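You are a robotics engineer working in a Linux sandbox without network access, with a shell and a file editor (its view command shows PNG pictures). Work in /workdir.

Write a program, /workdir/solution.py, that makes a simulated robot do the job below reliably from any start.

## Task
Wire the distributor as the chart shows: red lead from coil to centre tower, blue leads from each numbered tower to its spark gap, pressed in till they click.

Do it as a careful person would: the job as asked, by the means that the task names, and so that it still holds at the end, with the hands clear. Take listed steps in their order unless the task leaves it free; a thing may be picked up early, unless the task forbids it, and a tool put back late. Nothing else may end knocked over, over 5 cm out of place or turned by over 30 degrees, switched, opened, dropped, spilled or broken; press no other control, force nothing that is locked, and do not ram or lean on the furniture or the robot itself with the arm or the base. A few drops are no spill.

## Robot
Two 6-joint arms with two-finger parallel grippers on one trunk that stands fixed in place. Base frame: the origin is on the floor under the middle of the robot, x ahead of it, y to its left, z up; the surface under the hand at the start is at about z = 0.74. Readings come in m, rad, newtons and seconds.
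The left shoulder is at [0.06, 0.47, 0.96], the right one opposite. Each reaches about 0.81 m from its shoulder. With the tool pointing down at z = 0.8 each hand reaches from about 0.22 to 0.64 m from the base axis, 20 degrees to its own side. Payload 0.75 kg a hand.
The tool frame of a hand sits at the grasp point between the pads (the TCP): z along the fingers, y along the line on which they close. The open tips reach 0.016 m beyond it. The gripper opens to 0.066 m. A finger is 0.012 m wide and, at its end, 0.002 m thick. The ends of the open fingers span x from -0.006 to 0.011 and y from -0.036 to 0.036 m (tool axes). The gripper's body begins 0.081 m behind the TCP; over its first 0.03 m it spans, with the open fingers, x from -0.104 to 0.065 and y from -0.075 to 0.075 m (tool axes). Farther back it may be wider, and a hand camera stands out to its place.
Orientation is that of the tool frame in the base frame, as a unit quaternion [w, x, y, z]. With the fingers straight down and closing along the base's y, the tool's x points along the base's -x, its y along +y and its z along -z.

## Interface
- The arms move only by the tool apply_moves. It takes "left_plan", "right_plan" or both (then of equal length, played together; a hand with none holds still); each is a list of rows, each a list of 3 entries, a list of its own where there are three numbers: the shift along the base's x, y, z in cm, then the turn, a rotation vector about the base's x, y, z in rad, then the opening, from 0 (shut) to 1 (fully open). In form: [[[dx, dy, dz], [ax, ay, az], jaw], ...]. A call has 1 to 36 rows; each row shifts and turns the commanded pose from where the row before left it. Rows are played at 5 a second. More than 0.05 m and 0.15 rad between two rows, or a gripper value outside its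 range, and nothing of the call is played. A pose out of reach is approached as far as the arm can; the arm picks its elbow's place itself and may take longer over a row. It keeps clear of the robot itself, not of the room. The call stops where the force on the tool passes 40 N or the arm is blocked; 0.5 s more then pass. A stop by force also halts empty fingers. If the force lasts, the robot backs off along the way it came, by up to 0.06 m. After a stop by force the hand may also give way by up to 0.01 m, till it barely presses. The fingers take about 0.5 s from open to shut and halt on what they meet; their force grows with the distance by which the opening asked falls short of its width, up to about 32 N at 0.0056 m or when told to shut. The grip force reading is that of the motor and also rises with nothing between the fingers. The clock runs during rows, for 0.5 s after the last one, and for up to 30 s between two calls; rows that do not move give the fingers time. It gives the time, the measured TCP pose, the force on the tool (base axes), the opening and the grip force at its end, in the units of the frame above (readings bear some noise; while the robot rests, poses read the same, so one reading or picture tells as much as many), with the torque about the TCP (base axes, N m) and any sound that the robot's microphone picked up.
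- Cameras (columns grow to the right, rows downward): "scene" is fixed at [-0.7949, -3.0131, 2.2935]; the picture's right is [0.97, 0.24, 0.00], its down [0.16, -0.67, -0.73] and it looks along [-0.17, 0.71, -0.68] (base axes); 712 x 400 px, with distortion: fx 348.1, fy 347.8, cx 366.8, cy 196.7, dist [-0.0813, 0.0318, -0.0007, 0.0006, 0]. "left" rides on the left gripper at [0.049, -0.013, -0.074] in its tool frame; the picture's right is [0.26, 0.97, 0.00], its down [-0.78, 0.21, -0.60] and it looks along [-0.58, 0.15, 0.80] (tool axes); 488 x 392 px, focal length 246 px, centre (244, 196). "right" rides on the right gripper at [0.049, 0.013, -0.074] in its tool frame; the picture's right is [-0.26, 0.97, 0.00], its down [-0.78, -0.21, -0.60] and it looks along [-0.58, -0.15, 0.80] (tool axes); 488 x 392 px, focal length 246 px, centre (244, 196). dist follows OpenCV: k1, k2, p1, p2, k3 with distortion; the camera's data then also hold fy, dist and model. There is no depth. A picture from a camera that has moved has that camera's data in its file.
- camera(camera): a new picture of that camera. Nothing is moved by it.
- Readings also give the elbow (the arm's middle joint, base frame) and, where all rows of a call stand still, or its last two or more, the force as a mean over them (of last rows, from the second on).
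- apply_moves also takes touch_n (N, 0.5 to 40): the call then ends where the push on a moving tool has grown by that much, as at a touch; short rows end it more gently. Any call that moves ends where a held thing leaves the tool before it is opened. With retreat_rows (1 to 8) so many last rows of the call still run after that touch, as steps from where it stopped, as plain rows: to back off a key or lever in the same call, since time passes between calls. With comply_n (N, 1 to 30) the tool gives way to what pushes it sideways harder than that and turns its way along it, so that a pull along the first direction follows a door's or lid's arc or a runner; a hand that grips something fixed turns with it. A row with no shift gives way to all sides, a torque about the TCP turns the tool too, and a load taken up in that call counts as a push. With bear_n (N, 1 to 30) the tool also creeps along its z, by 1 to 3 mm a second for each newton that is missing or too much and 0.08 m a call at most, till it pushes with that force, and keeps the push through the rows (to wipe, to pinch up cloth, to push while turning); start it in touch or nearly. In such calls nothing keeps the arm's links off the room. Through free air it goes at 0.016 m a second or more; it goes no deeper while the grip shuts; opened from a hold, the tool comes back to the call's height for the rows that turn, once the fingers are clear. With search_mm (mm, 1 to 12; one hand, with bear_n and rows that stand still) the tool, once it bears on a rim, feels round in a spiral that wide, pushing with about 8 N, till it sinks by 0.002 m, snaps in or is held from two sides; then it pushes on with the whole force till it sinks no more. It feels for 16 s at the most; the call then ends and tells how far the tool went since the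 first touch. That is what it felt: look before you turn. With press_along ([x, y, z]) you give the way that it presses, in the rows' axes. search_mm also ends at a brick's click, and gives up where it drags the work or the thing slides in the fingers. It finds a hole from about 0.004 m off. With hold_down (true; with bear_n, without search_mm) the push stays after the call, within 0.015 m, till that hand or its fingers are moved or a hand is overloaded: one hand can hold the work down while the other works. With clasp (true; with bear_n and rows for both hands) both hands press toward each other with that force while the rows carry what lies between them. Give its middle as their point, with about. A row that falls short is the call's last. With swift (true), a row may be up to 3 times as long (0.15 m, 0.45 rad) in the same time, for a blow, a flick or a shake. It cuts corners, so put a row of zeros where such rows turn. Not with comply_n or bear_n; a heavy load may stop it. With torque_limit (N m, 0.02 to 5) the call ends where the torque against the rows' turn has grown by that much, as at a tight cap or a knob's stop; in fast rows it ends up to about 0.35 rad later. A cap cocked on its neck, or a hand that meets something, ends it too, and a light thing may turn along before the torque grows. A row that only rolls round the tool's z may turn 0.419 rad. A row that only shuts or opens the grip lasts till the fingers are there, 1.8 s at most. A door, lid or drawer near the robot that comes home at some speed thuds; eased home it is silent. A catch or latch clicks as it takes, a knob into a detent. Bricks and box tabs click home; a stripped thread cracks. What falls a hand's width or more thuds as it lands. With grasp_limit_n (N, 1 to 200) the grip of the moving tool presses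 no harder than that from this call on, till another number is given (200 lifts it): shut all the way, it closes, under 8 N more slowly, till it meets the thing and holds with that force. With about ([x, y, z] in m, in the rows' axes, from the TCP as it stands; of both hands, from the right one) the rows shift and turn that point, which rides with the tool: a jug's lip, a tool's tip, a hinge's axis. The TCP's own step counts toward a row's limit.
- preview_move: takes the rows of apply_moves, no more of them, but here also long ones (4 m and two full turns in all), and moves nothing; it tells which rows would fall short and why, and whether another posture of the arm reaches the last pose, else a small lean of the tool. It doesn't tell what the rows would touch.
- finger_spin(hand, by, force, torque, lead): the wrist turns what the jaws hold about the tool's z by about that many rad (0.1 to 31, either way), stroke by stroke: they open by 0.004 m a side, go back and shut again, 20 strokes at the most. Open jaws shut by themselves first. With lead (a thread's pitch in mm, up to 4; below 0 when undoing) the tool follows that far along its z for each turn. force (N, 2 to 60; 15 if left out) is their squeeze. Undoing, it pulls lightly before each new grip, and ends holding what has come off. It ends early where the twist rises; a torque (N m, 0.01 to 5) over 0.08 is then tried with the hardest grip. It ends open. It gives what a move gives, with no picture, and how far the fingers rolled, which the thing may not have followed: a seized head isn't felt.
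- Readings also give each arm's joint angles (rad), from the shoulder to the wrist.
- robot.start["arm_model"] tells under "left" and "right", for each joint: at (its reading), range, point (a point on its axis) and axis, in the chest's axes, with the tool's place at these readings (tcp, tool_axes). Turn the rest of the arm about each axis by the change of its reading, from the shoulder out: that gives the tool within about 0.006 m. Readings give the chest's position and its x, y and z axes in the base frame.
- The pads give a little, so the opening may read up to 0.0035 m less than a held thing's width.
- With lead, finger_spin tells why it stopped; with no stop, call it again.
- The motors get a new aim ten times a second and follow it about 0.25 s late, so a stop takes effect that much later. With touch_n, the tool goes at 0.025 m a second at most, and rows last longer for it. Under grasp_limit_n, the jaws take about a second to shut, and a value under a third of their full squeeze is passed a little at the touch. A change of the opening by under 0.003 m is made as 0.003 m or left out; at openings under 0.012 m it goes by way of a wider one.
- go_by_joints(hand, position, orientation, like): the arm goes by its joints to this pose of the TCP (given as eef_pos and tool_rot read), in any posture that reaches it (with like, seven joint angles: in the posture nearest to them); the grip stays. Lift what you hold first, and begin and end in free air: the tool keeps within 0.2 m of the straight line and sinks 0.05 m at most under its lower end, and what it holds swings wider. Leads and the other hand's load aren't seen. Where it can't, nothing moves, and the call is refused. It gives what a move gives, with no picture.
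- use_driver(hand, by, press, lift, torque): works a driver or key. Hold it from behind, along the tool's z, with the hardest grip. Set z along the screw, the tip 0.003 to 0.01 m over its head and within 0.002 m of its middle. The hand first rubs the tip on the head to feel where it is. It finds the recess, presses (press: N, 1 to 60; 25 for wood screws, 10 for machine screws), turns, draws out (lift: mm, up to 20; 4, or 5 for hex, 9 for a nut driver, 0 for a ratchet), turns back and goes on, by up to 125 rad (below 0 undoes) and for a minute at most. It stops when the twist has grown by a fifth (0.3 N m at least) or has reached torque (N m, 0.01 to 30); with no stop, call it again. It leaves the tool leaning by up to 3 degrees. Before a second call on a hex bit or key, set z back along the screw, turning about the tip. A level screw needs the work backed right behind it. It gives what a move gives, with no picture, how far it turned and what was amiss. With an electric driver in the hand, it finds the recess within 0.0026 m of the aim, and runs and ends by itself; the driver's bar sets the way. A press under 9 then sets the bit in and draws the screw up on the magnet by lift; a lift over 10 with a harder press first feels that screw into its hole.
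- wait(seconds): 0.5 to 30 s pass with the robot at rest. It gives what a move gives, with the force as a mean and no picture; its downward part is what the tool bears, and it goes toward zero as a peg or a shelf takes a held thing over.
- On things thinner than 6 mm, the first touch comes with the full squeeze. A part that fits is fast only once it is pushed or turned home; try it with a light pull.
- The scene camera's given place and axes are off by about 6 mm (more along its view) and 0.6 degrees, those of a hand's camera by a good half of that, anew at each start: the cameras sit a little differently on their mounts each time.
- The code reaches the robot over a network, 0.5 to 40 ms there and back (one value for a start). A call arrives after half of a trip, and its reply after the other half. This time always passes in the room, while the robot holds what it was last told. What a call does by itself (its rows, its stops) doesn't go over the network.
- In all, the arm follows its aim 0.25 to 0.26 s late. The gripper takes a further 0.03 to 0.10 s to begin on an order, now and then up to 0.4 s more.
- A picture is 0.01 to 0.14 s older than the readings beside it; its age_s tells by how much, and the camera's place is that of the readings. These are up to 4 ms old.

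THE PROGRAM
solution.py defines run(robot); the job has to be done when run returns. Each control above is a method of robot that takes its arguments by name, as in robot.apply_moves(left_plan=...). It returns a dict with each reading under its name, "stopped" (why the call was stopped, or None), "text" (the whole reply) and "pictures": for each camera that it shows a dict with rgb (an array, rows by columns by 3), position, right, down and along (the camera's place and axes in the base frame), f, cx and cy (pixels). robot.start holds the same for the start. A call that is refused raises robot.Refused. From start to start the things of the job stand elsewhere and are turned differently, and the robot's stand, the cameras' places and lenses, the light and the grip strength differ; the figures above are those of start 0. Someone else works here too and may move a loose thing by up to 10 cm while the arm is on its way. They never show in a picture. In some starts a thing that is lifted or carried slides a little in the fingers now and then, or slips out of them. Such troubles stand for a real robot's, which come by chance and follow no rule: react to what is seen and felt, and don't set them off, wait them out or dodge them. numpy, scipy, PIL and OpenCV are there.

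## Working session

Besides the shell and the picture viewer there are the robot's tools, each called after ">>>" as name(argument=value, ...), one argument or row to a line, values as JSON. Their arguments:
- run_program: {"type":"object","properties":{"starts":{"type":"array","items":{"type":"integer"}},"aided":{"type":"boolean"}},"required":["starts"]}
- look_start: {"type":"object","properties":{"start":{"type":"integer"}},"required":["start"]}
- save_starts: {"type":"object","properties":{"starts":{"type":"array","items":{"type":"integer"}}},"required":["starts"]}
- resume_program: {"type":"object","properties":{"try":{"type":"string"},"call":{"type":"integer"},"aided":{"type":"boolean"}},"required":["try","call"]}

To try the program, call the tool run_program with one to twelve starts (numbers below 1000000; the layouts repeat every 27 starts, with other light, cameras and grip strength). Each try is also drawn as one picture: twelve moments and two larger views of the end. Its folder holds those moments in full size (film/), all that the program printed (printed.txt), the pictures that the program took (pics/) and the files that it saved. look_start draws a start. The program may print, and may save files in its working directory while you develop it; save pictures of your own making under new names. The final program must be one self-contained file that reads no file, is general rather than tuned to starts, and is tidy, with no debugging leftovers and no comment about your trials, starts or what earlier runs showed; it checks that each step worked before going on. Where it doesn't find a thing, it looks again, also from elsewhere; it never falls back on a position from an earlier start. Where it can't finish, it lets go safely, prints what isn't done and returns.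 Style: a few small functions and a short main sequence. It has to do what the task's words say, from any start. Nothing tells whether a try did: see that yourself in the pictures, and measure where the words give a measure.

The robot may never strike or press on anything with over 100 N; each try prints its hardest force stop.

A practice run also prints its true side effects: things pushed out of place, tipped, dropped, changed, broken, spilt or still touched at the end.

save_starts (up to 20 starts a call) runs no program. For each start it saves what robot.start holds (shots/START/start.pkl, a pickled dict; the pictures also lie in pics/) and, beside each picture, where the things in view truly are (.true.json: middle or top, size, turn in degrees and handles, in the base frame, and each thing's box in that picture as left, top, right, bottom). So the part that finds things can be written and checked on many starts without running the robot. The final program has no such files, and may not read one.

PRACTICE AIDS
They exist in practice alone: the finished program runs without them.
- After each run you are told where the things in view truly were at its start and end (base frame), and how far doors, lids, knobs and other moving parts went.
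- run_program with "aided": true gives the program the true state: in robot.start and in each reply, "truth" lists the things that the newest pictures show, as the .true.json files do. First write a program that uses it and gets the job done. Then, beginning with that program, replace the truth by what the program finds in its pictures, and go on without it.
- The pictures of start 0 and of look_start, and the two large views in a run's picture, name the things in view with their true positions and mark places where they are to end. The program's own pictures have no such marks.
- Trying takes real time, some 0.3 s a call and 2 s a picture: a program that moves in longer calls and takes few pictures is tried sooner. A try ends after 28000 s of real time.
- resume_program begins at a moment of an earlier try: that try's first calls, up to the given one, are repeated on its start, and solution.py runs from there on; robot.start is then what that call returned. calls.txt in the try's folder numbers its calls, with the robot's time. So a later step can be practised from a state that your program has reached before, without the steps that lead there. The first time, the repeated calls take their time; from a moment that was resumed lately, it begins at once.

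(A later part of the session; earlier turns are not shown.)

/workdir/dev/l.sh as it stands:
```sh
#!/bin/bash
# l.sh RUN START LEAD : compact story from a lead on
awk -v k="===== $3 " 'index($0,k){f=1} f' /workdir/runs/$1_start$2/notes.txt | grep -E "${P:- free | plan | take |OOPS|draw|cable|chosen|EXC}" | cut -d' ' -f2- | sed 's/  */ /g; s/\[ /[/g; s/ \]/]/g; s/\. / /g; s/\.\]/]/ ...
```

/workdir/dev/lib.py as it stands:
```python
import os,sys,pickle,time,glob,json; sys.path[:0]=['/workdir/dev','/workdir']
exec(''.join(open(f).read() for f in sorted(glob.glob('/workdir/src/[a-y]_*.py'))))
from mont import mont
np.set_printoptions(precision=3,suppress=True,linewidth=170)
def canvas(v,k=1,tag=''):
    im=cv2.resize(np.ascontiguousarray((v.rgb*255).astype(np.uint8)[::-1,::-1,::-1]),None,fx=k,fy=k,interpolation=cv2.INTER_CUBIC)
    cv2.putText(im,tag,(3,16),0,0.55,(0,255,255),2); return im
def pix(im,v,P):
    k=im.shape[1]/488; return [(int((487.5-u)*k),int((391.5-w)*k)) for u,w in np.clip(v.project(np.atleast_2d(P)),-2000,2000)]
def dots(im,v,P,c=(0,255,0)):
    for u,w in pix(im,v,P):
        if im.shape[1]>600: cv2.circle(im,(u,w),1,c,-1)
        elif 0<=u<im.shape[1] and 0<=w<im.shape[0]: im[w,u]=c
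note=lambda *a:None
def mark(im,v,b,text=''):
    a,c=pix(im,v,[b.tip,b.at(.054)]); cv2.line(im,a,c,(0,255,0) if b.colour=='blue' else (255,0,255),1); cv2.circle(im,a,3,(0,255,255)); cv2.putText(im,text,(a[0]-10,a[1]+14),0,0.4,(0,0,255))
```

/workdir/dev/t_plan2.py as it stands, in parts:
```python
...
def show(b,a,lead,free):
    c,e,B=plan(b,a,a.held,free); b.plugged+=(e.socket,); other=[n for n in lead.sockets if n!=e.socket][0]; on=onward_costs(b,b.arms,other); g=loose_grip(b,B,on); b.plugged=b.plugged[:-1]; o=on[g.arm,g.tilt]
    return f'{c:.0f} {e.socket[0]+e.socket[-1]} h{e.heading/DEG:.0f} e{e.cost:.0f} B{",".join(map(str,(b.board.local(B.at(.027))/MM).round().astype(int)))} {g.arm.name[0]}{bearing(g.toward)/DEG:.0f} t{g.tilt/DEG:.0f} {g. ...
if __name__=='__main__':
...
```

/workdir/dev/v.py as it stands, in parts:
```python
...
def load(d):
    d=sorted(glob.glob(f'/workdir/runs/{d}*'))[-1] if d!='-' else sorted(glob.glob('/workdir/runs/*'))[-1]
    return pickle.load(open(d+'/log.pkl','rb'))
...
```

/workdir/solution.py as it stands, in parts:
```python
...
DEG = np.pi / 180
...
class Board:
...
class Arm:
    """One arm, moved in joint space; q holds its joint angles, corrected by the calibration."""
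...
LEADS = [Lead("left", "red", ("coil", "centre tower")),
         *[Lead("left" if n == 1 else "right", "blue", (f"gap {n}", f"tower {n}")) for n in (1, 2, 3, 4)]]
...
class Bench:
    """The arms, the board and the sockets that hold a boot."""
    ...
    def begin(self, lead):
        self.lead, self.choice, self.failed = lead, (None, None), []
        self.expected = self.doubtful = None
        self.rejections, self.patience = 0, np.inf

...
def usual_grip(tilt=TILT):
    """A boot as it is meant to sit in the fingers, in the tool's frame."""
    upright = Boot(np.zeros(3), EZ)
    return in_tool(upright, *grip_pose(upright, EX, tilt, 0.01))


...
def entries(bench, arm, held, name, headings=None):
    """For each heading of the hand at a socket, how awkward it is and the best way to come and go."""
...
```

```bash
cd /workdir && cat src/g_grip.py | sed -n 1,250p
```

```text
# ---------------------------------------------------------------- holding a boot

TILT = 38 * DEG        # the fingers slant toward the pin, so that the camera sees it and the hand clears the posts
TILTS = np.array([22, 30, 38]) * DEG
BENDS = np.arange(-50, 51) * DEG
GRIP_AT = 0.032        # from the pin's tip
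LOOP_AT = 0.225        # how far a lying blue lead reaches from its pins


def grip_pose(boot, toward, tilt, depth=None):
    """The tool pose that takes a boot from a given side; the boot's axis passes depth beyond the TCP."""
    depth = depth or 0.008 + 0.003 * ramp(boot.axis[2], 0.7, 0.4)
    toward = unit(toward - (toward @ boot.axis) * boot.axis)
    z = np.cos(tilt) * toward - np.sin(tilt) * boot.axis
    x = -np.cos(tilt) * boot.axis - np.sin(tilt) * toward
    return boot.at(GRIP_AT) - depth * z, np.c_[x, np.cross(z, x), z]


def carried(boot, point, axes):
    return Boot(point + axes @ boot.tip, axes @ boot.axis, boot.colour, boot.tail @ axes.T)


def in_tool(boot, point, axes):
    return Boot((boot.tip - point) @ axes, boot.axis @ axes, boot.colour, boot.tail @ axes)


def carry_pose(held, tip, axis, toward):
    """The tool pose that gives the held boot this place and axis, with the hand looking toward a direction."""
    forward = unit(np.cross(EY, held.axis))
    forward *= np.sign(forward[2])
    axes = np.c_[toward, np.cross(axis, toward), axis] @ np.c_[forward, np.cross(held.axis, forward), held.axis].T
    return tip - axes @ held.tip, axes


def upright_pose(held, tip, heading):
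    return carry_pose(held, tip, EZ, level(heading))


def refind(view, boot, spread, belief, least=0.45, others=()):
    """Finds a boot again near where it is expected, without taking one of the others for it."""
    sight = unit(boot.at(0.027) - view.eye)
    across = unit(np.cross(boot.axis, sight))
    count = int(spread / 0.002)
    middles = grid(boot.at(0.027), (across * 0.002, count), (np.cross(sight, across) * 0.002, count), (sight * 0.008, 1))
    guesses = best_boots(view, middles, fan(boot.axis, sight, 5 * DEG, 3 + count // 4), 0.08, 3)
    guesses = [Boot(guess.tip, guess.axis, boot.colour) for guess in guesses] + [boot]
    fits = [guess.fitted([view], belief) for guess in guesses]
    fits = [fit for fit in fits if fit.agree >= least and not any(fit.overlaps(other, view.eye) for other in others)]
    if not fits:
        raise Trouble("the boot is not where it was expected")
    return max(fits, key=lambda fit: fit.agree - np.linalg.norm(fit.at(0.027) - boot.at(0.027)) * 5)


def measure_held(arm, view, pin_free=True):
    """Where the boot sits in the fingers now. A pull on the cable can pivot it there, which only a free pin shows."""
    if not arm.has_boot():
        raise Trouble("there is no boot between the fingers")
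    point, axes = arm.seen_pose(view)
    last, fits = carried(arm.held, point, axes), []
    for swing in np.array([0, -15, 15, -30, 30] if pin_free else [0]) * DEG:
        before = last.moved(np.r_[0, 0, 0, swing * axes[:, 1]])

        def belief(boot):
            return np.r_[(boot.at(GRIP_AT) - point) @ axes[:, 1] / 0.003, (boot.at(0.027) - before.at(0.027)) / 0.003,
                         (boot.axis - before.axis) @ axes / ([0.1, 0.03, 0.1] if swing else 0.03)]

        with suppress(Trouble):
            fits.append(refind(view, before, 0.012, belief, least=0.25))
    if not fits:
        raise Trouble("the boot in the fingers can't be made out")
    boot = max(fits, key=lambda fit: fit.agree - 0.6 * np.linalg.norm(fit.axis - last.axis))
    if np.linalg.norm(boot.axis - last.axis) > .09: note('pivot', round(np.arcsin(-boot.axis @ axes[:, 2]) / DEG), boot.agree, fits[0].agree)
    arm.held = in_tool(boot, point, axes)
    return boot


def shut_on(arm, boot, pose):
    """Shuts the fingers on a boot that lies between them, and checks the grip; one with the fingertips only is taken anew."""
    opening = arm.opening
    for _ in range(3):
        arm.grip(0)
        arm.held, arm.taken_at = in_tool(boot, *pose), arm.pose()
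        arm.held.tip[1] = 0
        boot = measure_held(arm, arm.look())
        grip = arm.held.at(GRIP_AT) - 0.01 * EZ
        note('held', (grip / MM + 10 * EZ).round(1), arm.held.axis, arm.width / MM)
        if abs(grip @ arm.held.axis) > 0.007:
            break
        if grip[2] < 0.005:
            return
        arm.release(opening)
        arm.shift(0.8 * pose[1] @ (grip * [1, 0, 1]))
        pose = arm.pose()
    raise Trouble("the boot sits badly in the fingers")


# ---------------------------------------------------------------- boots that lie on the table

def lying(boot):
    return [boot.axis[2] / 0.08, (boot.at(0.027)[2] - TABLE - 0.008) / 0.006]


def clutter(view, boot):
    """How much lies across the boot or where the fingers have to go."""
    maps, across = colour_maps(view), unit(np.cross(EZ, boot.axis))
    beside = [grid(boot.at(0.028) + 0.0145 * side * across, (boot.axis * 0.003, 4), (across * 0.002, 1)) for side in (1, -1)]
    upon = grid(boot.at(0.025), (boot.axis * 0.002, 10))
    return (sum(sample(maps, view.project(spots)[None])[0][:, [0, 2, 3]].max(axis=1).mean() for spots in beside)
            + 3 * sample(maps, view.project(upon)[None])[0][:, 2:].max(axis=1).mean())


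def blue_beside(bench, view, boot):
    """How much blue cable lies on and round a boot; the board's plate is blue too, and left out."""
    spots = grid(boot.at(0.027), (boot.axis * 0.003, 10), (unit(np.cross(EZ, boot.axis)) * 0.003, 4))
    return (sample(colour_maps(view), view.project(spots)[None])[0][:, 3] * (bench.clearances(spots) > 0.015)).mean()


def cable_fan(view, boot):
    """For each of BENDS, how much cable lies on a line that leaves the boot at that angle."""
    lines = [boot.at(0.054) + np.outer(np.arange(0.01, 0.15, 0.004), level(bearing(boot.axis) + angle)) for angle in BENDS]
    cable = sample(colour_maps(view), view.project(np.array(lines) * [1, 1, 0] + (TABLE + 0.004) * EZ))
    return np.convolve(cable[..., 2 if boot.colour == "red" else 3].sum(axis=1), [1, 2, 1], "same")


def lying_boots_in(bench, view, centre):
    for guess in best_boots(view, grid(centre, (EX * 0.003, 80), (EY * 0.003, 90)), fan(EX, EZ, 10 * DEG, 18), 0.2, 10):
        boot = guess.fitted([view], lying, (3, 2, 2))
        if boot.agree > 0.5 and bench.clearances(boot.at(0.027)[None])[0] > 0:
            boot.clutter, boot.cable = clutter(view, boot), cable_fan(view, boot)
            boot.tangled = boot.colour == "red" and blue_beside(bench, view, boot) > 0.05
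            yield boot


def boots_on_table(bench, arm, x=0.22):
    """Looks over the table on this arm's side and before the board."""
    boots, distinct = [], []
    arm.opening = FULL_OPENING
    for offset in (0.46, 0.31, 0.14):
        y = np.clip(bench.board.origin[1] + offset * arm.side, -0.52, 0.52)
        bench.travel(arm, *bench.nearly(arm, np.array([x, y, 1.02]), tool_axes(0, 4 * DEG)), 2)
        boots += lying_boots_in(bench, arm.look(), np.array([x + 0.15, y, TABLE + 0.009]))
    for boot in sorted(boots, key=lambda b: -b.agree):
        same = [other for other in distinct if np.linalg.norm(boot.at(0.027) - other.at(0.027)) < 0.013]
        if same:
            same[0].cable = np.maximum(same[0].cable, boot.cable)
        else:
            distinct.append(boot)
    return distinct


Lie = namedtuple("Lie", "fellow side bend untidy crossed")    # side of the fellow boot and bend of the lead are positive to the left


def how_they_lie(boots):
    """Pairs the boots by their places; gives for each how its lead lies."""
    def mismatch(pair):
        a, b = pair
        gap = b.tip - a.tip
        return abs(np.linalg.norm(gap) - 0.044) / 0.02 + abs(gap @ unit(a.axis + b.axis)) / 0.015 + np.linalg.norm(a.axis - b.axis) / 0.2

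    def leg(boot):
        return boot.at(np.arange(0, 0.21, 0.01)[:, None])

    lies = {}
    for a, b in sorted(combinations(boots, 2), key=mismatch):
        if a.colour == b.colour and a not in lies and b not in lies and np.linalg.norm(a.tip - b.tip) < 0.12:
            crossed = any(cdist((leg(a) + leg(b)) / 2, leg(other)).min() < 0.02 for other in boots if other not in (a, b))
            for one, other in ((a, b), (b, a)):
                side = np.sign(np.cross(one.axis, other.at(0.04) - one.at(0.04))[2])
                lies[one] = Lie(other, side, BENDS[(a.cable + b.cable).argmax()], min(mismatch((a, b)), 4), crossed)
    return {boot: lies.get(boot, Lie(None, 0, 0, 4, True)) for boot in boots}


def table_grip(boot, tilt):
    """The grip on a lying boot that brings the fingertips just down to the table."""
    return grip_pose(boot, -EZ, tilt, 0.016 + 0.006 * np.tan(abs(tilt)) - 0.0075 / np.cos(tilt))


def pick_up(bench, arm, boot, tilt, others):
    """Takes hold of a boot on the table; the fingers go down midway between it and its neighbours."""
    gap = min([np.linalg.norm(other.at(s) - boot.at(GRIP_AT)) for other in others if other is not boot
               for s in (0.015, 0.025, 0.035)] + [0.03])
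    point, axes = table_grip(boot, tilt)
    arm.opening = 0.05
    bench.travel(arm, *bench.nearly(arm, point + 0.15 * EZ, axes), 2)
    for height, spread, arm.opening in ((0.07, 0.016, 0.05), (0.025, 0.008, max(gap - 0.002, 0.021))):
        arm.go(point + height * EZ, axes, 1, 0.004)
        boot = refind(arm.look(), boot, spread, lying)
        point, axes = table_grip(boot, tilt)
    arm.go(point + 0.012 * EZ, axes, 0.5, 0.0015)
    arm.shift(point - arm.pose()[0])
    shut_on(arm, boot, (point, axes))


def draped(bench, boot):
    """Whether a lying boot's lead may reach onto the board."""
    return bench.clearances(np.array([boot.at(s) for s in np.arange(0, 0.2, 0.02)]) + 0.035 * EZ).min() < 0.02


def lift_lead(bench, arm, boot):
    """Draws the lead out from under what may lie on it, unless it could catch on a post, and lifts it."""
    point, axes = arm.pose()
    drawn = point - np.clip(point[0] - 0.27, 0, 0.08) * level(bearing(boot.axis))
    if not draped(bench, boot) and all(bench.room(*arm.balls(spot + 0.025 * EZ, axes, arm.width)) > 0.01 for spot in np.linspace(point, drawn, 4)):
        point = drawn
        arm.go(*bench.nearly(arm, point + 0.025 * EZ, axes), 0.6, 0.02)
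    arm.go(*bench.nearly(arm, point + 0.05 * EZ, axes), 0.6, 0.02)
    bench.travel(arm, *bench.easiest(arm, [(abs(x - 0.33) * 20, (np.array([x, point[1], 0.98]), axes))
                                           for x in np.arange(0.2, 0.5, 0.02)])[1], 1.2)


def put_down(bench, arm):
    """Lays the held lead on the freest part of the table on this arm's side; set down steeply, its legs don't cross."""
    def crowding(tip):
        mine = grid(tip + [0.1, 0.035 * bench.side, 0], (EX * 0.025, 4), (EY * 0.0175, 2 if bench.side else 4))
        gaps = [np.linalg.norm(mine - boot.at(s), axis=1).min() for boot in bench.lying for s in np.arange(0, 0.22, 0.02)]
        aside = (mine[:, 1] - bench.board.origin[1]) * arm.side
        return (5 * ramp(min(gaps, default=1), 0.04, 0) + 0.3 * sum(gap < 0.015 for gap in gaps) + abs(tip[0] - 0.26) * 10
                + abs(aside.min() - 0.26) + 30 * ramp(aside.min(), 0.2, 0.16) + 1000 * max(aside.max() + 0.08 - TABLE_EDGES[1], 0))

    tips = [np.array([x, y, TABLE + 0.013]) for x in (0.22, 0.26, 0.3, 0.34) for y in np.arange(0, 0.57, 0.02) * arm.side
            if x > bench.board.origin[0] - TABLE_EDGES[0] + 0.01]
    _, (point, axes), tip = bench.easiest(arm, [(crowding(tip), carry_pose(arm.held, tip, EX, -EZ), tip) for tip in tips])
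    slopes = [(-slope / 20, turn(-EY * slope * DEG)) for slope in range(0, 76, 15)]
    for height in (0.2, 0.06):
        above = tip + [0, -0.015 * bench.side, height]
        bench.travel(arm, *bench.easiest(arm, [(cost, carry_pose(arm.held, above, spin[:, 0], -spin[:, 2])) for cost, spin in slopes])[1], 1.2)
    arm.go(*bench.nearly(arm, point + 0.015 * EZ, axes), 1, 0.008)
    arm.go(point, axes, 0.7, 0.02)
    bench.choice = "boot", arm.place(arm.held.tip)
    arm.release(0.03)
    arm.go(*bench.nearly(arm, point + 0.12 * EZ, axes), 1, 0.03)


# ---------------------------------------------------------------- a lead that is caught under the chart

def pinned(bench, arm, boot):
    """Whether a lying boot's lead reaches the chart and its two legs vanish there."""
    along, loop = unit(bench.chart[1] - bench.chart[0]), boot.at(LOOP_AT) * [1, 1, 0] + (TABLE + 0.004) * EZ
    offset = loop - bench.chart[:2].mean(axis=0)
    if (boot.colour == "red" or abs(offset @ along) > 0.245 or np.cross(offset, along)[2] < -0.045
            or not bench.aim_at(arm, loop, bearing(boot.axis), 0, 0.3)):
        return False
    view = arm.look()
    patches = cv2.connectedComponents(np.uint8(colour_maps(view)[..., 3] > 0.1))[1]
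    arc = view.project(loop - 0.055 * np.array(fan(level(bearing(boot.axis)), EZ, DEG, 75)))
    met = patches[tuple(np.clip(arc, 0, view.size - 1).astype(int).T[::-1])]
    met = np.max([np.roll(met, step) for step in range(5)], axis=0)
    legs = met[(met > 0) & (np.diff(met, prepend=0) != 0)]
```

```bash
cd /workdir && W=100 N=70 P=' free | plan | take |OOPS|draw|cable|chosen|EXC|entry|hook|face' dev/l.sh 050 60 2; ls runs/050_start60; grep -i -A14 "end" runs/050_start60/*.txt | head -5
```

```text
p104 ch [.327 -.376 .747] 38;p110 free [13 -66 -84] [.04 -.23 .97];p110 plan gap 2 45 $11.83 [-89 -102 67] [.56 .09 .82];p111 entry gap 2 $.15 h 45 w 45;p126 take r [-68 -95 77] [.36 .08 .93] $17.02 h 92 -.07 38 28;p131 entry tower 2 $12.41 h 80 w 80;p148 !! right arm stop 2nd/plug/push_home/lean;p148 hooked 0 0 [10 9 -15] -.41 85;p151 take l [24 37 158] [0 0 1] $4.06 h -61 .00 30 28 ();p163 ch [.265 -.123 .748] 38;p170 free [7 21 -170] [.3 -.33 .9];p170 plan tower 3 80 $31.30 [46 -71 118] [.35 .55 .76];p170 !! awk;p173 ch [.348 -.271 .746] 38;p179 free [-18 -45 -96] [.19 -.24 .95];p179 plan gap 3 110 $4.89 [-16 -80 40] [.17 .26 .95];p180 entry gap 3 $.07 h 110 w 110;p205 take r [7 -122 37] [.5 .21 .84] $.78 h 102 -.12 38 28;p209 !! right arm stop 2nd/plug/bring/travel;p212 draw left 10.53 67;p212 !! something is in the left hand's way 2nd/draw_out/go;p213 hooked .02 0 [-18 19 -8] -.62 -141;p213 hooked .01 -.60 [-7 11 -4] -.47 -142;p213 hooked .01 -.60 [-7 11 -4] -.47 -142;p213 hooked .01 -.60 [-7 11 -4] -.47 -142;p213 hooked .01 -.60 [-7 11 -4] -.47 -142;p213 hooked .01 -.60 [-7 11 -4] -.47 -142;p213 hooked .02 0 [-19 11 -6] -1.70 -136;p213 hooked .01 0 [-19 11 -6] -1.70 -136;p213 hooked .01 0 [-19 11 -6] -1.70 -136;p213 hooked .01 0 [-19 11 -6] -1.70 -136;p213 hooked .01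 0 [-19 11 -6] -1.70 -136;p213 hooked .01 0 [-19 11 -6] -1.70 -136;p215 take r [-36 -164 22] [.45 .57 .69] $12.67 h 106 -.52 38 28;p220 entry tower 3 $.69 h 85 w 85;p242 ch [.438 -.103 .748] 0;p245 !! right arm stop fetch/lift_lead/go;p249 ch [.434 -.102 .748] 0;p256 ch [.38 -.104 .749] 22;p266 free [13 -44 -196] [.09 -.17 .98];p266 plan gap 4 95 $10.39 [-20 -132 41] [.15 .19 .97];p266 !! awk;p269 ch [.195 -.303 .747] 38;p269 !! right arm did not get through its move (fell short) fetch/pick_up/go;p272 ch [.196 -.302 .747] 38;p272 !! right arm did not get through its move (fell short) fetch/pick_up/go;p275 ch [.286 -.276 .748] 38;p282 free [43 -4 -128] [.19 .02 .98];p282 plan gap 4 30 $16.97 [-57 -150 60] [.31 .29 .9];p283 entry gap 4 $.23 h 30 w 30;p299 take r [-80 -246 14] [.66 .11 .74] $1.91 h 94 -.09 38 28 ();p301 !! right arm stop 2nd/take_loose/travel/go;p304 take r [-81 -244 18] [.84 .12 .53] $2.14 h 83 -.39 38 28;p309 entry tower 4 $1.73 h 105 w 105;
calls.txt
film
film.png
log.pkl
notes.txt
pics
printed.txt
solution.py
states.pkl
runs/050_start60/notes.txt:c460 p148 OOPS the right arm did not get through its move (stopped in row 6 second_end/plug/push_home/lean/move/follow/command
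runs/050_start60/notes.txt-c460 p148   at [ 22.  34. 173.] [ 0.064  0.713 -0.699] [ 0.93  0.84  0.95  0.6   0.73 -0.82] [-20.  -20.2   3.2] [ 1.6 -4.2 -4.5]
runs/050_start60/notes.txt-c463 p148   way 2 -1.87
runs/050_start60/notes.txt-c464 p148 !! False (stopped in row 5 (right hand): the force on the tool passed its limit at 41 N ; the commanded pose is now the measured one)
runs/050_start60/notes.txt-c467 p148 !! False (stopped in row 3 (right hand): the force on the tool passed its limit at 40 N ; the commanded pose is now the measured one)
```

```bash
cd /workdir && cat src/g_grip.py | sed -n 330,495p
```

```text
    guesses = [guess for guess in best_boots(view, middles, axes, 0.1, 24)
               if guess.colour == colour and not any(guess.overlaps(boot, view.eye) for boot in known)]
    boots = []
    for guess in guesses[:8]:
        boot = guess.fitted([view], lambda b: (b.axis - guess.axis) / 0.4)
        boot.score, boot.eye, boot.pixel = likeness(view, boot), view.eye, view.project(boot.at(0.03))
        boots.append(boot)
    return [boot for boot in boots if boot.score > 0.6]


def triangulated(first, second):
    """The boot in space that fits two sightings best, scored by them and by how well they agree."""
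    def misses(step):
        boot = first.moved(step)
        return np.concatenate([np.cross(unit(seen.at(s) - seen.eye), boot.at(s) - seen.eye) / 0.007
                               for seen in (first, second) for s in (0.002, 0.052)] + [step[3:] * 0.2])

    fit = least_squares(misses, np.zeros(6), x_scale=[0.01] * 3 + [0.3] * 3, max_nfev=20)
    boot = first.moved(fit.x)
    boot.score = first.score + second.score - np.linalg.norm(fit.fun)
    return boot


def locate(bench, views, centre, radius, colour, known):
    """Takes one view after another till two of them agree on a loose boot; else gives a plain single sighting, or None."""
    def merit(boot):
        witnesses = sum(boot.overlaps(other, other.eye) and boot.axis @ other.axis > 0.6 for other in seen)
        return boot.score + 0.4 * max(witnesses - 2, 0)

    def best(boots, least):
        boots = [boot for boot in boots if merit(boot) > least and np.linalg.norm(boot.at(0.027) - centre) < radius
                 and bench.room(boot.at(0.027)[None], 0) > 0
                 and all(np.linalg.norm(boot.at(0.027) - other.at(0.027)) > 0.012 for other in known)]
        return max(boots, key=lambda boot: merit(boot) - 4 * np.linalg.norm(boot.at(0.027) - centre), default=None)

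    taken, seen, pairs, boot = [], [], [], None
    for view in views:
        new = loose_boots_in(bench, view, centre, radius, colour, known)
        for a, b in product(seen, new):
            if np.linalg.norm(a.pixel - b.pixel) < 2.5:    # what keeps its place in the picture is background
                a.score = b.score = -9
        pairs += [triangulated(a, b) for a, b in product(seen, new) if unit(a.tip - a.eye) @ unit(b.tip - b.eye) < 0.97]
        taken, seen = taken + [view], seen + new
        note('seen', [(round(b.score, 2), round(b.agree, 2)) for b in new], 'pairs', sorted([round(b.score, 2) for b in pairs])[::-1][:3])
        if boot := best(pairs, max(2.6 - 0.2 * len(taken), 1.6)):
            boot.tail = trace_cable(boot, taken)
            break
    return boot or best(seen, 1.3)


def find_loose(bench, arm, centre, radius, colour, heading):
    """Looks for a loose boot near a point; one found from afar is looked at again from nearby."""
    def views():
        for veer, pitch in ((20, 48), (-20, 48), (0, 15), (55, 45), (-55, 45)):
            if bench.aim_at(arm, centre, heading + veer * DEG, pitch * DEG - (radius > 0.15) * 0.4, 0.12 + np.clip(radius, 0.07, 0.2)):
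                yield bench.close_look(arm)

    bench.use(arm)
    boot = locate(bench, views(), centre, radius, colour, bench.seated() + bench.lying)
    if boot and radius > 0.15:
        return find_loose(bench, arm, boot.at(0.027), 0.07, colour, heading) or boot
    return boot


def usual_grip(tilt=TILT):
    """A boot as it is meant to sit in the fingers, in the tool's frame."""
    upright = Boot(np.zeros(3), EZ)
    return in_tool(upright, *grip_pose(upright, EX, tilt, 0.01))


def usual_free_boot(held, colour, side):
    """Where the free boot of a lead without kinks hangs, in the tool's frame; side is 1 for left of the hand."""
    aside, drop = (0.045, 0.03) if colour == "red" else (0.058, 0.08)
    return Boot(held.tip + aside * side * EY - drop * held.axis, held.axis + 0.2 * side * EY, colour)


def showing_pose(bench, arm, tip, degrees):
    return bench.easiest(arm, [(5 * abs(veer), upright_pose(arm.held, tip, bench.heading(arm, degrees) + veer))
                               for veer in np.arange(-2, 3) * 0.1])[1]


def shown_boot(bench, arm, tip, headings, drop):
    """Turns the upright lead before the other hand's camera; gives a boot that hangs from it, in the tool's frame."""
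    point, axes = upright_pose(arm.held, tip, bench.heading(arm, 55))

    def views():
        for pose in (showing_pose(bench, arm, tip, degrees) for degrees in headings):
            if arm.solve(*pose) is not None:
                bench.travel(arm, *pose)
                view, (now, turned) = bench.other(arm).look(), arm.pose()
                view.eye, view.axes = point + axes @ ((view.eye - now) @ turned), axes @ turned.T @ view.axes
                yield view

    boot = locate(bench, views(), tip - drop * EZ, 0.16 + 0.6 * drop, arm.held.colour, [carried(arm.held, point, axes)])
    return boot and in_tool(boot, point, axes)


def free_boot(bench, arm):
    """How the held lead's other boot hangs, or None. A kinked lead flops over, and is held higher to be seen."""
    measure_held(arm, arm.look())
    watcher = bench.watcher = bench.other(arm)
    tip = min((np.array([x, bench.board.origin[1] + 0.24 * arm.side, 0.94]) for x in (0.32, 0.28, 0.36, 0.4, 0.24)),
              key=lambda tip: round(sum(bench.strain(arm, *showing_pose(bench, arm, tip, degrees), arm.width) for degrees in (55, 95))))
    bench.travel(arm, *showing_pose(bench, arm, tip, 55))
    any(bench.aim_at(watcher, tip - 0.02 * EZ, bench.heading(watcher, 75), 42 * DEG, distance) for distance in (0.28, 0.36))
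    boot = shown_boot(bench, arm, tip, (55, 95, 20), 0) or shown_boot(bench, arm, tip + 0.14 * EZ, (20, 55, 95, 120, 75), 0.17)
    bench.dismiss_watcher()
    U = upright_pose(arm.held, 0 * EZ, 0)[1]; note('free', *([(U @ (boot.at(.027) - arm.held.at(.027)) / MM).round(), (U @ boot.axis).round(2)] if boot else ['unseen']))
    return boot


Grip = namedtuple("Grip", "cost arm toward tilt opening")


def approach_cost(bench, arm, boot, point, axes, opening):
    """How awkward a pose is on the way to a loose boot; a hand that touches the cable pushes the boot away."""
    centres, radii = arm.balls(point, axes, opening)
    gap = (cdist(boot.tip + boot.tail[1:], centres) - radii).min(initial=1)
    return bench.strain(arm, point, axes, opening, 0.009) + 5 * ramp(gap, 0.012, -0.008)


def loose_grip(bench, boot, onward, step=6):
    """The best way to take a loose boot; onward gives for each arm and slant what follows: its cost and heading."""
    best = Grip(200, bench.left, EX, TILT, 0.028)
    for (arm, tilt), (later, heading) in sorted(onward.items(), key=lambda item: item[1]):
        for toward in fan(unit(np.cross(boot.axis, [0.6, 0.8, 0.001])), boot.axis, step * DEG, 180 // step):
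            point, axes = grip_pose(boot, toward, tilt)
            for opening, extra in ((0.028, 0), (0.022, 1.5)):
                cost = later + extra + np.linalg.norm(toward - level(heading)) + 3 * bench.failures(arm.name, toward, 0.3)
                cost += 200 * (axes[2, 2] > 0.1)
                for back, share, most in ((0, 1, 100), (0.028, 0.5, 20), (0.06, 0.3, 20)):
                    if cost < best.cost:
                        cost += share * min(most, approach_cost(bench, arm, boot, point - back * axes[:, 2], axes,
                                                                opening + 0.2 * max(back - 0.028, 0)))
                if cost < best.cost:
                    best = Grip(cost, arm, toward, tilt, opening)
    return best


def take_loose(bench, boot, grip):
    """Closes in on a loose boot by sight, and once more if it gives way, and takes it."""
    cost, arm, toward, tilt, opening = grip
    note('take', arm.name[0], (bench.board.local(boot.at(0.027)) / MM).round(), boot.axis.round(2), 'cost', cost, 'h', round(bearing(toward) / DEG), toward[2], round(tilt / DEG), round(opening / MM), (boot.tail[3::4] / MM).round().tolist())
    bench.use(arm)
    bench.choice, error = (arm.name, toward), np.zeros(3)
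    for distance, spread, arm.opening in ((0.085, 0.02, 0.055), (0.055, 0.016, 0.04), (0.028, 0.012, opening), (0.008, 0.008, opening)):
        point, axes = grip_pose(boot, toward, tilt)
        point, axes = bench.nearly(arm, point - distance * axes[:, 2], axes)
        if distance > 0.03 and arm.solve(point + error, axes) is None:
            continue
        bench.need_room(arm, point, axes, arm.opening)
        bench.travel(arm, point + error, axes, 1.2, 0.12 * distance)
        view, before = bench.close_look(arm), boot
        error = arm.pose()[0] - arm.seen_pose(view)[0]
        with suppress(Trouble):
            boot = refind(view, boot, spread, lambda b: np.r_[(b.axis - before.axis) / 0.1, (b.tip - before.tip) / (0.7 * spread)],
                          0.38, bench.seated())
            note('refound', (bench.board.local(boot.at(0.027)) / MM).round(), boot.axis.round(2), boot.agree, (error / MM).round())
        if distance < 0.03 and np.linalg.norm(boot.axis - before.axis) < 0.08:
            break
    point, axes = grip_pose(boot, toward, tilt)
    bench.need_room(arm, point, axes, 0.02)
    arm.go(*bench.nearly(arm, point + error, axes, 0.02), 0.5, 0.0025)
    shut_on(arm, boot, (point, axes))
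```

```bash
cd /workdir && awk '$2>="p203" && $2<="p215"' runs/050_start60/notes.txt | cut -c1-190 | grep -v hooked | head -50; cd dev && cat w.py | head -30; python3 w.py 3 1 050_60:205,208,210,211,212,213
```

```text
c637 p203   one [ -0.   -0.8 -14.4] [0.3 1.6] 330
c637 p203   off [ -0.2  -0.3 -14.5] [0.2 1.8] 73 0.62
c643 p203 ===== 3 7 1107.60
c645 p204 seen ((2.22 0.94)) pairs ()
c647 p205 seen ((2.18 0.90) (0.78 0.36)) pairs (4.21 -3.82)
c647 p205 take r [   7. -122.   37.] [0.5  0.21 0.84] cost 0.78 h 102 -0.12 38 28 ((48.00 44.00 72.00) (45.00 92.00 81.00))
c649 p206 refound [   6. -119.   36.] [0.5  0.22 0.84] 0.95 [2. 1. 4.]
c651 p207 refound [   6. -120.   36.] [0.5  0.24 0.84] 0.92 [2. 2. 3.]
c653 p208 refound [   7. -120.   36.] [0.49 0.23 0.84] 0.96 [2. 2. 3.]
c656 p209 held [ 1.  -2.1  9.1] [-0.789 -0.053 -0.611] 16.40
c657 p209 !! False (stopped in row 8 (right hand): the held thing left the tool; the commanded pose is now the measured one)
c657 p209 OOPS the right arm did not get through its move (stopped in row 8 second_end/plug/bring/travel/follow/command
c657 p209   at [  83. -143.  208.] [-0.15   0.763 -0.628] [ 0.5  0.6  1.3  1.   1.1 -1.6] [ 1.   0.4 -2.4] [0.03 0.08 0.07]
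c659 p210 observed
c667 p210 ===== 3 7 1147.10
c669 p211 seen ((1.46 0.76) (1.99 0.79) (2.09 0.98)) pairs ()
c671 p212 seen ((1.86 0.73) (2.04 0.96) (1.03 0.72)) pairs (3.87 3.72 1.84)
c671 p212 draw left 10.53 67 ((-40.00 -172.00 11.00) (12.00 -84.00 107.00) (-29.00 -155.00 83.00) (-16.00 -148.00 83.00) (-4.00 -139.00 83.00) (-4.00 -139.00 15.00))
c672 p212   way 12 -14.76
c675 p212 OOPS something is in the left hand's way second_end/draw_out/go
c675 p212   at [ 22. -81. 116.] [-0.131 -0.097 -0.987] [-0.9  1.   0.7 -0.2  1.5 -1.9] [-2.7 14.8 21.5] [ 1.22 -0.62 -0.45]
c677 p213 observed
c684 p213 !! False (stopped in row 8 (left hand): the arm was blocked; the commanded pose is now the measured one)
c690 p213 !! False (stopped in row 3 (left hand): the force on the tool passed its limit at 40 N ; the commanded pose is now the measured one)
c690 p213 ===== 3 7 1184.40
c690 p213   way 12 -25.63
c694 p214 seen ((1.47 0.67) (1.81 0.80)) pairs ()
c696 p215 seen ((1.85 0.71) (1.36 0.72) (1.02 0.59)) pairs (3.58 2.43 -2.37)
c696 p215 take r [ -36. -164.   22.] [0.45 0.57 0.69] cost 12.67 h 106 -0.52 38 28 ((42.00 61.00 70.00) (63.00 94.00 97.00))
# usage: w.py cols scale RUN:idx,idx RUN:idx ...
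from v import *
ims=[]; k=float(sys.argv[2])
for a in sys.argv[3:]:
    run,ids=a.split(':'); log=pickle.load(open(f"/workdir/runs/{run.split('_')[0]}_start{run.split('_')[1]}/log.pkl",'rb'))
    for i in map(int,ids.split(',')):
        l=log[i]; v=view(l); im=canvas(v,max(k,1),f"{run.split('_')[1]}:{i}{l['arm'][0]} {l['tag'][:22]}")
        for tip,axis,ag in l['fits']:
            if ag>.4 or len(l['fits'])<3: dots(im,v,Boot(tip,axis).edges(v.eye)[0],(255,255,0))
        ims.append(im)
mont(ims,'/workdir/pics/a.png',int(sys.argv[1]),min(k,1))
```

View /workdir/pics/a.png

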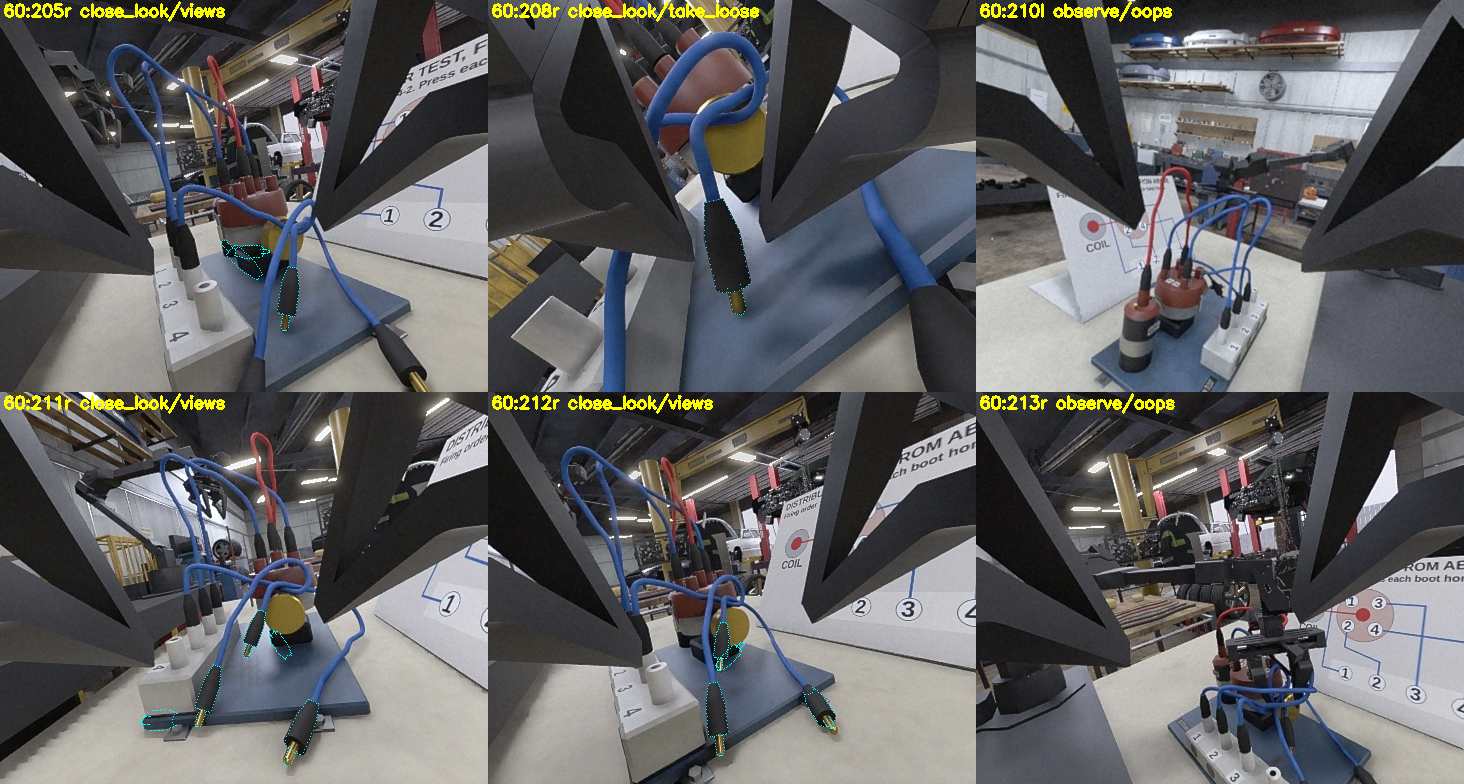

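```bash
cd /workdir && cat dev/ent.py; for r in 045 046 050; do for d in $(ls -d runs/${r}_* | sort -V); do echo -n "${d##*runs/}: "; awk '/===== 1 /{f=1} /===== 2 /{f=0} f' $d/notes.txt | grep -E " plan |take |entry tower|hooked|pivot|held|stopped|face" | cut -d' ' -f3- | sed 's/  */ /g; s/\[ /[/g; s/ \]/]/g; s/\. / /g; s/\.\]/]/g; s/\b0\.\([0-9]\)/.\1/g; s/ cost / $/; s/ ((.*//; s/.*limit at/STOP/; s/; the comm.*//; s/^held \[[^]]*\]/held/; s/^plan \(.*\) \$\([^ ]*\).*/plan \1/; s/^take \(.\) \(\[[^]]*\]\) \[[^]]*\]/take \1 \2/; s/^hooked.*/hk/' | grep -v "^held" | uniq | head -12 | tr '\n' ';' | cut -c1-230; echo; done; done
```

```text
import sys, re, pickle, glob, numpy as np
for run in sys.argv[1:]:
  for d in sorted(glob.glob(f'/workdir/runs/{run}_start*'), key=lambda s:int(s.split('start')[-1])):
    L = open(d+'/notes.txt').read().split('\n'); log = pickle.load(open(d+'/log.pkl','rb'))
    out=[]; cur=None; held=None
    for l in L:
        w = l.split()
        if len(w)<3: continue
        p=int(w[1][1:])
        if w[2]=='held': held=[float(x) for x in re.findall(r'-?\d+\.?\d*', ' '.join(w[3:]))]
        if w[2]=='entry':
            m=re.search(r'entry (.*) cost (\S+) h (\S+)', l); cur=dict(s=m[1].replace('tower ','T').replace('gap ','G').replace('centre tower','Ce')[:2],h=int(m[3]),p0=p,n=0,low=0,press=0,end='',tilt=round(np.degrees(np.arcsin(-held[5]))),pq=None); out.append(cur)
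        elif cur is not None:
            if w[2]=='off':
                cur['n']+=1
                if cur['pq'] is None: cur['pq']=p
            elif w[2]=='lowered': cur['low']+=1
            elif w[2]=='press': cur['press']+=1
            elif w[2]=='OOPS': cur['end']='X'; cur=None
            elif w[2]=='=====': cur=None
    s=d.split('start')[-1]
    print(s, ' '.join(f"{c['s']}:{c['n']}{c['end']}" for c in out))
    for c in out:
        if (c['n']>11 or c['end']) and c['pq']:
            e=log[c['pq']]; print('     ', c['s'], e['arm'][0], 'p',c['p0'],'h',c['h'],'tilt',c['tilt'],'n',c['n'],'low',c['low'],'press',c['press'],c['end'],'q',e['reading'].round(1))
045_start6: plan gap 1 -35;take l [-35 82 39] $4.84 h -66 .07 30 28;entry tower 1 $3.72 h -30 w -30;

045_start7: plan gap 1 11;pivot 35 .64 .57;take l [-110 -34 29] $18.56 h 5 -.13 30 28;entry tower 1 $4.23 h -29 w -29;

045_start8: plan gap 1 -61;take l [-11 62 39] $5.65 h -55 -.12 30 28;entry tower 1 $6.52 h -43 w -43;

045_start9: plan gap 1 -30;take l [-33 81 39] $6.85 h -61 .09 38 28;entry tower 1 $7.34 h -30 w -30;

045_start11: plan gap 1 -64;take l [-13 62 39] $6.84 h -61 -.07 30 28;entry tower 1 $5.51 h -29 w -29;

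045_start12: plan gap 1 -24;take l [-35 79 39] $7.18 h -61 .14 38 28;entry tower 1 $8.57 h -24 w -24;

045_start13: plan gap 1 -40;take l [-32 82 39] $4.43 h -66 .02 30 28;entry tower 1 $2.92 h -30 w -30;

045_start14: plan gap 1 -30;take l [-22 77 39] $4.47 h -73 .07 30 28;entry tower 1 $2.47 h -30 w -59;

045_start16: plan gap 1 -35;take l [-33 81 39] $6.50 h -60 .04 30 28;entry tower 1 $5.12 h -30 w -30;

045_start20: plan gap 1 -34;take l [-37 79 38] $5.39 h -66 .04 30 28;entry tower 1 $2.27 h -29 w -29;

046_start27: plan gap 1 -25;take l [-47 84 39] $5.74 h -13 -.16 30 28;entry tower 1 $3.81 h -30 w -30;

046_start31: plan gap 1 -15;take l [-50 88 40] $4.07 h -19 .01 30 28;entry tower 1 $2.52 h -30 w -30;

046_start33: plan gap 1 -35;take l [-35 81 39] $4.79 h -66 .08 30 28;entry tower 1 $3.56 h -30 w -30;

046_start36: plan gap 1 -30;take l [-41 85 39] $6.83 h -60 .06 38 28;entry tower 1 $7.00 h -50 w -21;take l [-32 81 39] $8.23 h -66 .11 30 28;entry tower 1 $8.50 h -30 w -1;

046_start38: plan gap 1 -29;take l [-40 84 39] $6.43 h -60 .02 30 28;entry tower 1 $4.78 h -26 w -26;

046_start45: plan gap 1 -44;take l [-26 76 39] $4.46 h -72 .10 30 28;entry tower 1 $2.54 h -29 w -58;

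046_start48: plan gap 1 -36;take l [-30 82 40] $4.14 h -25 -.05 30 28;entry tower 1 $3.05 h -31 w -31;

046_start50: plan gap 1 -9;take l [-53 86 39] $4.36 h -13 -.06 30 28;entry tower 1 $2.87 h -29 w -58;

046_start52: plan gap 1 -30;take l [-39 84 40] $3.96 h -25 -.04 30 28;entry tower 1 $3.01 h -30 w -30;

046_start53: plan gap 1 -40;take l [-32 82 39] $4.84 h -66 .04 30 28;entry tower 1 $3.16 h -30 w -30;

050_start28: plan gap 1 -25;take l [-50 105 40] $4.25 h -31 -.13 30 28;entry tower 1 $3.03 h -30 w -58;hk;

050_start29: plan gap 1 -35;take l [-40 84 38] $4.73 h -66 .02 30 28;entry tower 1 $2.96 h -30 w -30;

050_start30: plan gap 1 -19;take l [-40 84 40] $3.93 h -19 -.01 30 28;entry tower 1 $2.64 h -29 w -58;

050_start32: plan gap 1 -31;take l [-40 83 38] $6.93 h -60 .06 38 28;entry tower 1 $8.46 h -31 w -31;

050_start34: plan gap 1 -64;take l [-12 61 39] $6.64 h -60 -.03 30 28;entry tower 1 $4.90 h -26 w -26;

050_start40: plan gap 1 -39;take l [-34 79 39] $4.38 h -66 .06 30 28;entry tower 1 $2.88 h -29 w -29;

050_start49: plan gap 1 -30;take l [-40 82 39] $6.94 h -60 .05 38 28;entry tower 1 $10.10 h -69 w -12;hk;STOP 44 N ;hk;STOP 46 N ;hk;STOP 48 N ;hk;STOP 48 N ;hk;

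050_start60: plan gap 1 -30;take l [-37 82 39] $4.80 h -66 .06 30 28;entry tower 1 $3.62 h -30 w -30;

050_start63: plan gap 1 -30;take l [-36 84 39] $6.85 h -61 .09 38 28;entry tower 1 $6.21 h -47 w -47;STOP 48 N ;hk;

050_start65: plan gap 1 -64;take l [-9 57 39] $6.66 h -61 -.05 30 28;entry tower 1 $4.45 h -29 w -29;
```

```bash
cd /workdir && for s in 49 63 32; do awk '/===== 1 3/{f=1} /===== 2 /{f=0} f' runs/050_start$s/notes.txt | grep -E "held|entry|pivot" | head -3; done; awk '/===== 1 3/{f=1} /===== 2 /{f=0} f' runs/046_start36/notes.txt | grep -E "held|entry|pivot|OOPS" | cut -c1-150; cd dev; cat v.py | head -20; cat > t1.py <<'E'
from v import *
import solution as S
st=pickle.load(open('../runs/050_start49/states.pkl','rb')); st=list(st.values())[3]
b=Bench.__new__(Bench); b.left=Arm.__new__(Arm); b.right=Arm.__new__(Arm); b.arms=b.left,b.right
for n,d in st['arms'].items(): getattr(b,n).__dict__.update(d); getattr(b,n).held=None
b.begin(LEADS[1]); b.plugged=st['plugged']; print(b.plugged)
for xy in ((.48,.03),(.38,.14),(.43,.09),(.48,.14),(.43,.14),(.43,.03)):
    b.board=Board(*xy,0); print(xy)
    for tilt in (22,30,34,38,44):
        print(' ',tilt,[f'{e.cost:.0f}' for e in entries(b,b.left,usual_grip(tilt*DEG),'tower 1')].__repr__().replace("'",''))
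E
python3 t1.py
```

```text
c251 p90 held [ 2.  -0.3  8.3] [-0.79  -0.014 -0.613] 16.40
c255 p91 entry tower 1 cost 10.10 h -69 w -12
c245 p80 held [-0.6  0.8  7.8] [-0.792  0.005 -0.611] 15.80
c249 p81 entry tower 1 cost 6.21 h -47 w -47
c270 p99 held [1.9 1.8 7.6] [-0.824  0.058 -0.563] 16.40
c275 p100 entry tower 1 cost 8.46 h -31 w -31
c253 p87 held [-1.6  2.5  7. ] [-0.819  0.024 -0.574] 15.80
c257 p88 entry tower 1 cost 7.00 h -50 w -21
c260 p88 OOPS something is in the left hand's way second_end/plug/bring/go
c288 p94 held [-0.9  2.5  6.1] [-0.869  0.027 -0.493] 15.50
c293 p95 entry tower 1 cost 8.50 h -30 w -1
# usage: v.py RUN idx[,idx|a-b...] cols scale
from lib import *
def load(d):
    d=sorted(glob.glob(f'/workdir/runs/{d}*'))[-1] if d!='-' else sorted(glob.glob('/workdir/runs/*'))[-1]
    return pickle.load(open(d+'/log.pkl','rb'))
def view(l,fitted=True):
    A=l['axes' if fitted else 'axes0']
    return View(dict(rgb=cv2.imdecode(l['jpg'],1),f=l['f'],cx=244,cy=196,position=l['eye' if fitted else 'eye0'],right=A[:,0],down=A[:,1],along=A[:,2]))
if __name__=='__main__':
    log=load(sys.argv[1]); ids=[]
    for a in sys.argv[2].split(','): ids+=list(range(int(a.split('-')[0]),min(int(a.split('-')[-1])+1,len(log))))
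    k=float(sys.argv[4]) if len(sys.argv)>4 else 1; ims=[]
    for i in ids:
        l=log[i]; v=view(l); im=canvas(v,max(k,1),f"{i}{l['arm'][0]} {l['tag']}")
        if l['board'] and not np.allclose(l['eye'],l['eye0']): dots(im,v,Board(*l['board']).edges(v)[0])
        for tip,axis,ag in l['fits']:
            if ag>.4 or len(l['fits'])<3:
                dots(im,v,Boot(tip,axis).edges(v.eye)[0],(255,255,0)); u,w=pix(im,v,tip)[0]; cv2.putText(im,f'{ag*100:.0f}',(u+6,w+10),0,.45,(0,0,255),1)
        ims.append(im)
    mont(ims,'/workdir/pics/a.png',int(sys.argv[3]),min(k,1))
('coil', 'centre tower', 'gap 1')
(0.48, 0.03)
  22 [91, 68, 57, 35, 21, 13, 9, 6, 5, 100, 100, 17, 52, 180, 206, 98]
  30 [92, 91, 56, 28, 20, 13, 10, 7, 6, 100, 100, 100, 46, 120, 127, 57]
  34 [72, 72, 56, 31, 16, 12, 10, 8, 8, 100, 100, 100, 21, 40, 39, 20]
  38 [68, 67, 57, 29, 17, 11, 11, 9, 9, 13, 100, 16, 11, 9, 7, 9]
  44 [78, 68, 59, 31, 16, 12, 12, 9, 7, 9, 9, 7, 7, 7, 6, 9]
(0.38, 0.14)
  22 [91, 68, 57, 35, 21, 13, 9, 8, 100, 100, 100, 100, 53, 180, 206, 98]
  30 [92, 91, 56, 28, 20, 13, 10, 7, 7, 100, 100, 7, 45, 120, 127, 57]
  34 [72, 72, 56, 31, 16, 12, 10, 8, 7, 100, 100, 7, 17, 40, 39, 20]
  38 [68, 67, 57, 29, 17, 11, 11, 10, 10, 100, 100, 10, 9, 8, 7, 9]
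  44 [78, 68, 59, 31, 16, 12, 12, 13, 100, 100, 100, 10, 9, 7, 7, 9]
(0.43, 0.09)
  22 [91, 68, 57, 35, 21, 13, 9, 7, 8, 100, 100, 100, 52, 180, 206, 98]
  30 [92, 91, 56, 28, 20, 13, 10, 7, 6, 100, 100, 8, 45, 120, 127, 57]
  34 [72, 72, 56, 31, 16, 12, 10, 9, 8, 100, 100, 9, 19, 40, 39, 20]
  38 [68, 67, 57, 29, 17, 11, 11, 10, 10, 100, 100, 12, 10, 8, 7, 9]
  44 [78, 68, 59, 31, 16, 12, 12, 11, 11, 13, 15, 10, 9, 7, 7, 9]
(0.48, 0.14)
  22 [91, 68, 57, 35, 21, 13, 12, 103, 100, 100, 7, 6, 51, 180, 206, 98]
  30 [92, 91, 56, 28, 20, 13, 11, 12, 100, 100, 5, 5, 45, 120, 127, 57]
  34 [72, 72, 56, 31, 16, 12, 12, 103, 100, 100, 8, 6, 17, 40, 39, 20]
  38 [68, 67, 57, 29, 17, 12, 14, 103, 100, 100, 11, 8, 7, 8, 7, 9]
  44 [78, 68, 59, 31, 17, 12, 14, 14, 13, 12, 10, 6, 6, 7, 6, 9]
(0.43, 0.14)
  22 [91, 68, 57, 35, 21, 13, 10, 11, 100, 100, 100, 8, 51, 180, 206, 98]
  30 [92, 91, 56, 28, 20, 13, 10, 8, 100, 100, 8, 5, 45, 120, 127, 57]
  34 [72, 72, 56, 31, 16, 12, 11, 10, 100, 100, 9, 6, 17, 40, 39, 20]
  38 [68, 67, 57, 29, 17, 11, 12, 13, 100, 100, 100, 9, 8, 8, 7, 9]
  44 [78, 68, 59, 31, 16, 12, 13, 14, 100, 100, 12, 8, 7, 7, 6, 9]
(0.43, 0.03)
  22 [91, 68, 57, 35, 21, 13, 9, 6, 3, 6, 100, 100, 54, 180, 206, 98]
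  30 [92, 91, 56, 28, 20, 13, 10, 6, 4, 6, 100, 100, 46, 120, 127, 57]
  34 [72, 72, 56, 31, 16, 12, 10, 7, 6, 9, 100, 100, 22, 41, 39, 20]
  38 [68, 67, 57, 29, 17, 11, 11, 8, 7, 11, 100, 100, 13, 11, 8, 9]
  44 [78, 68, 59, 31, 16, 12, 12, 9, 7, 10, 11, 10, 10, 8, 7, 9]
```

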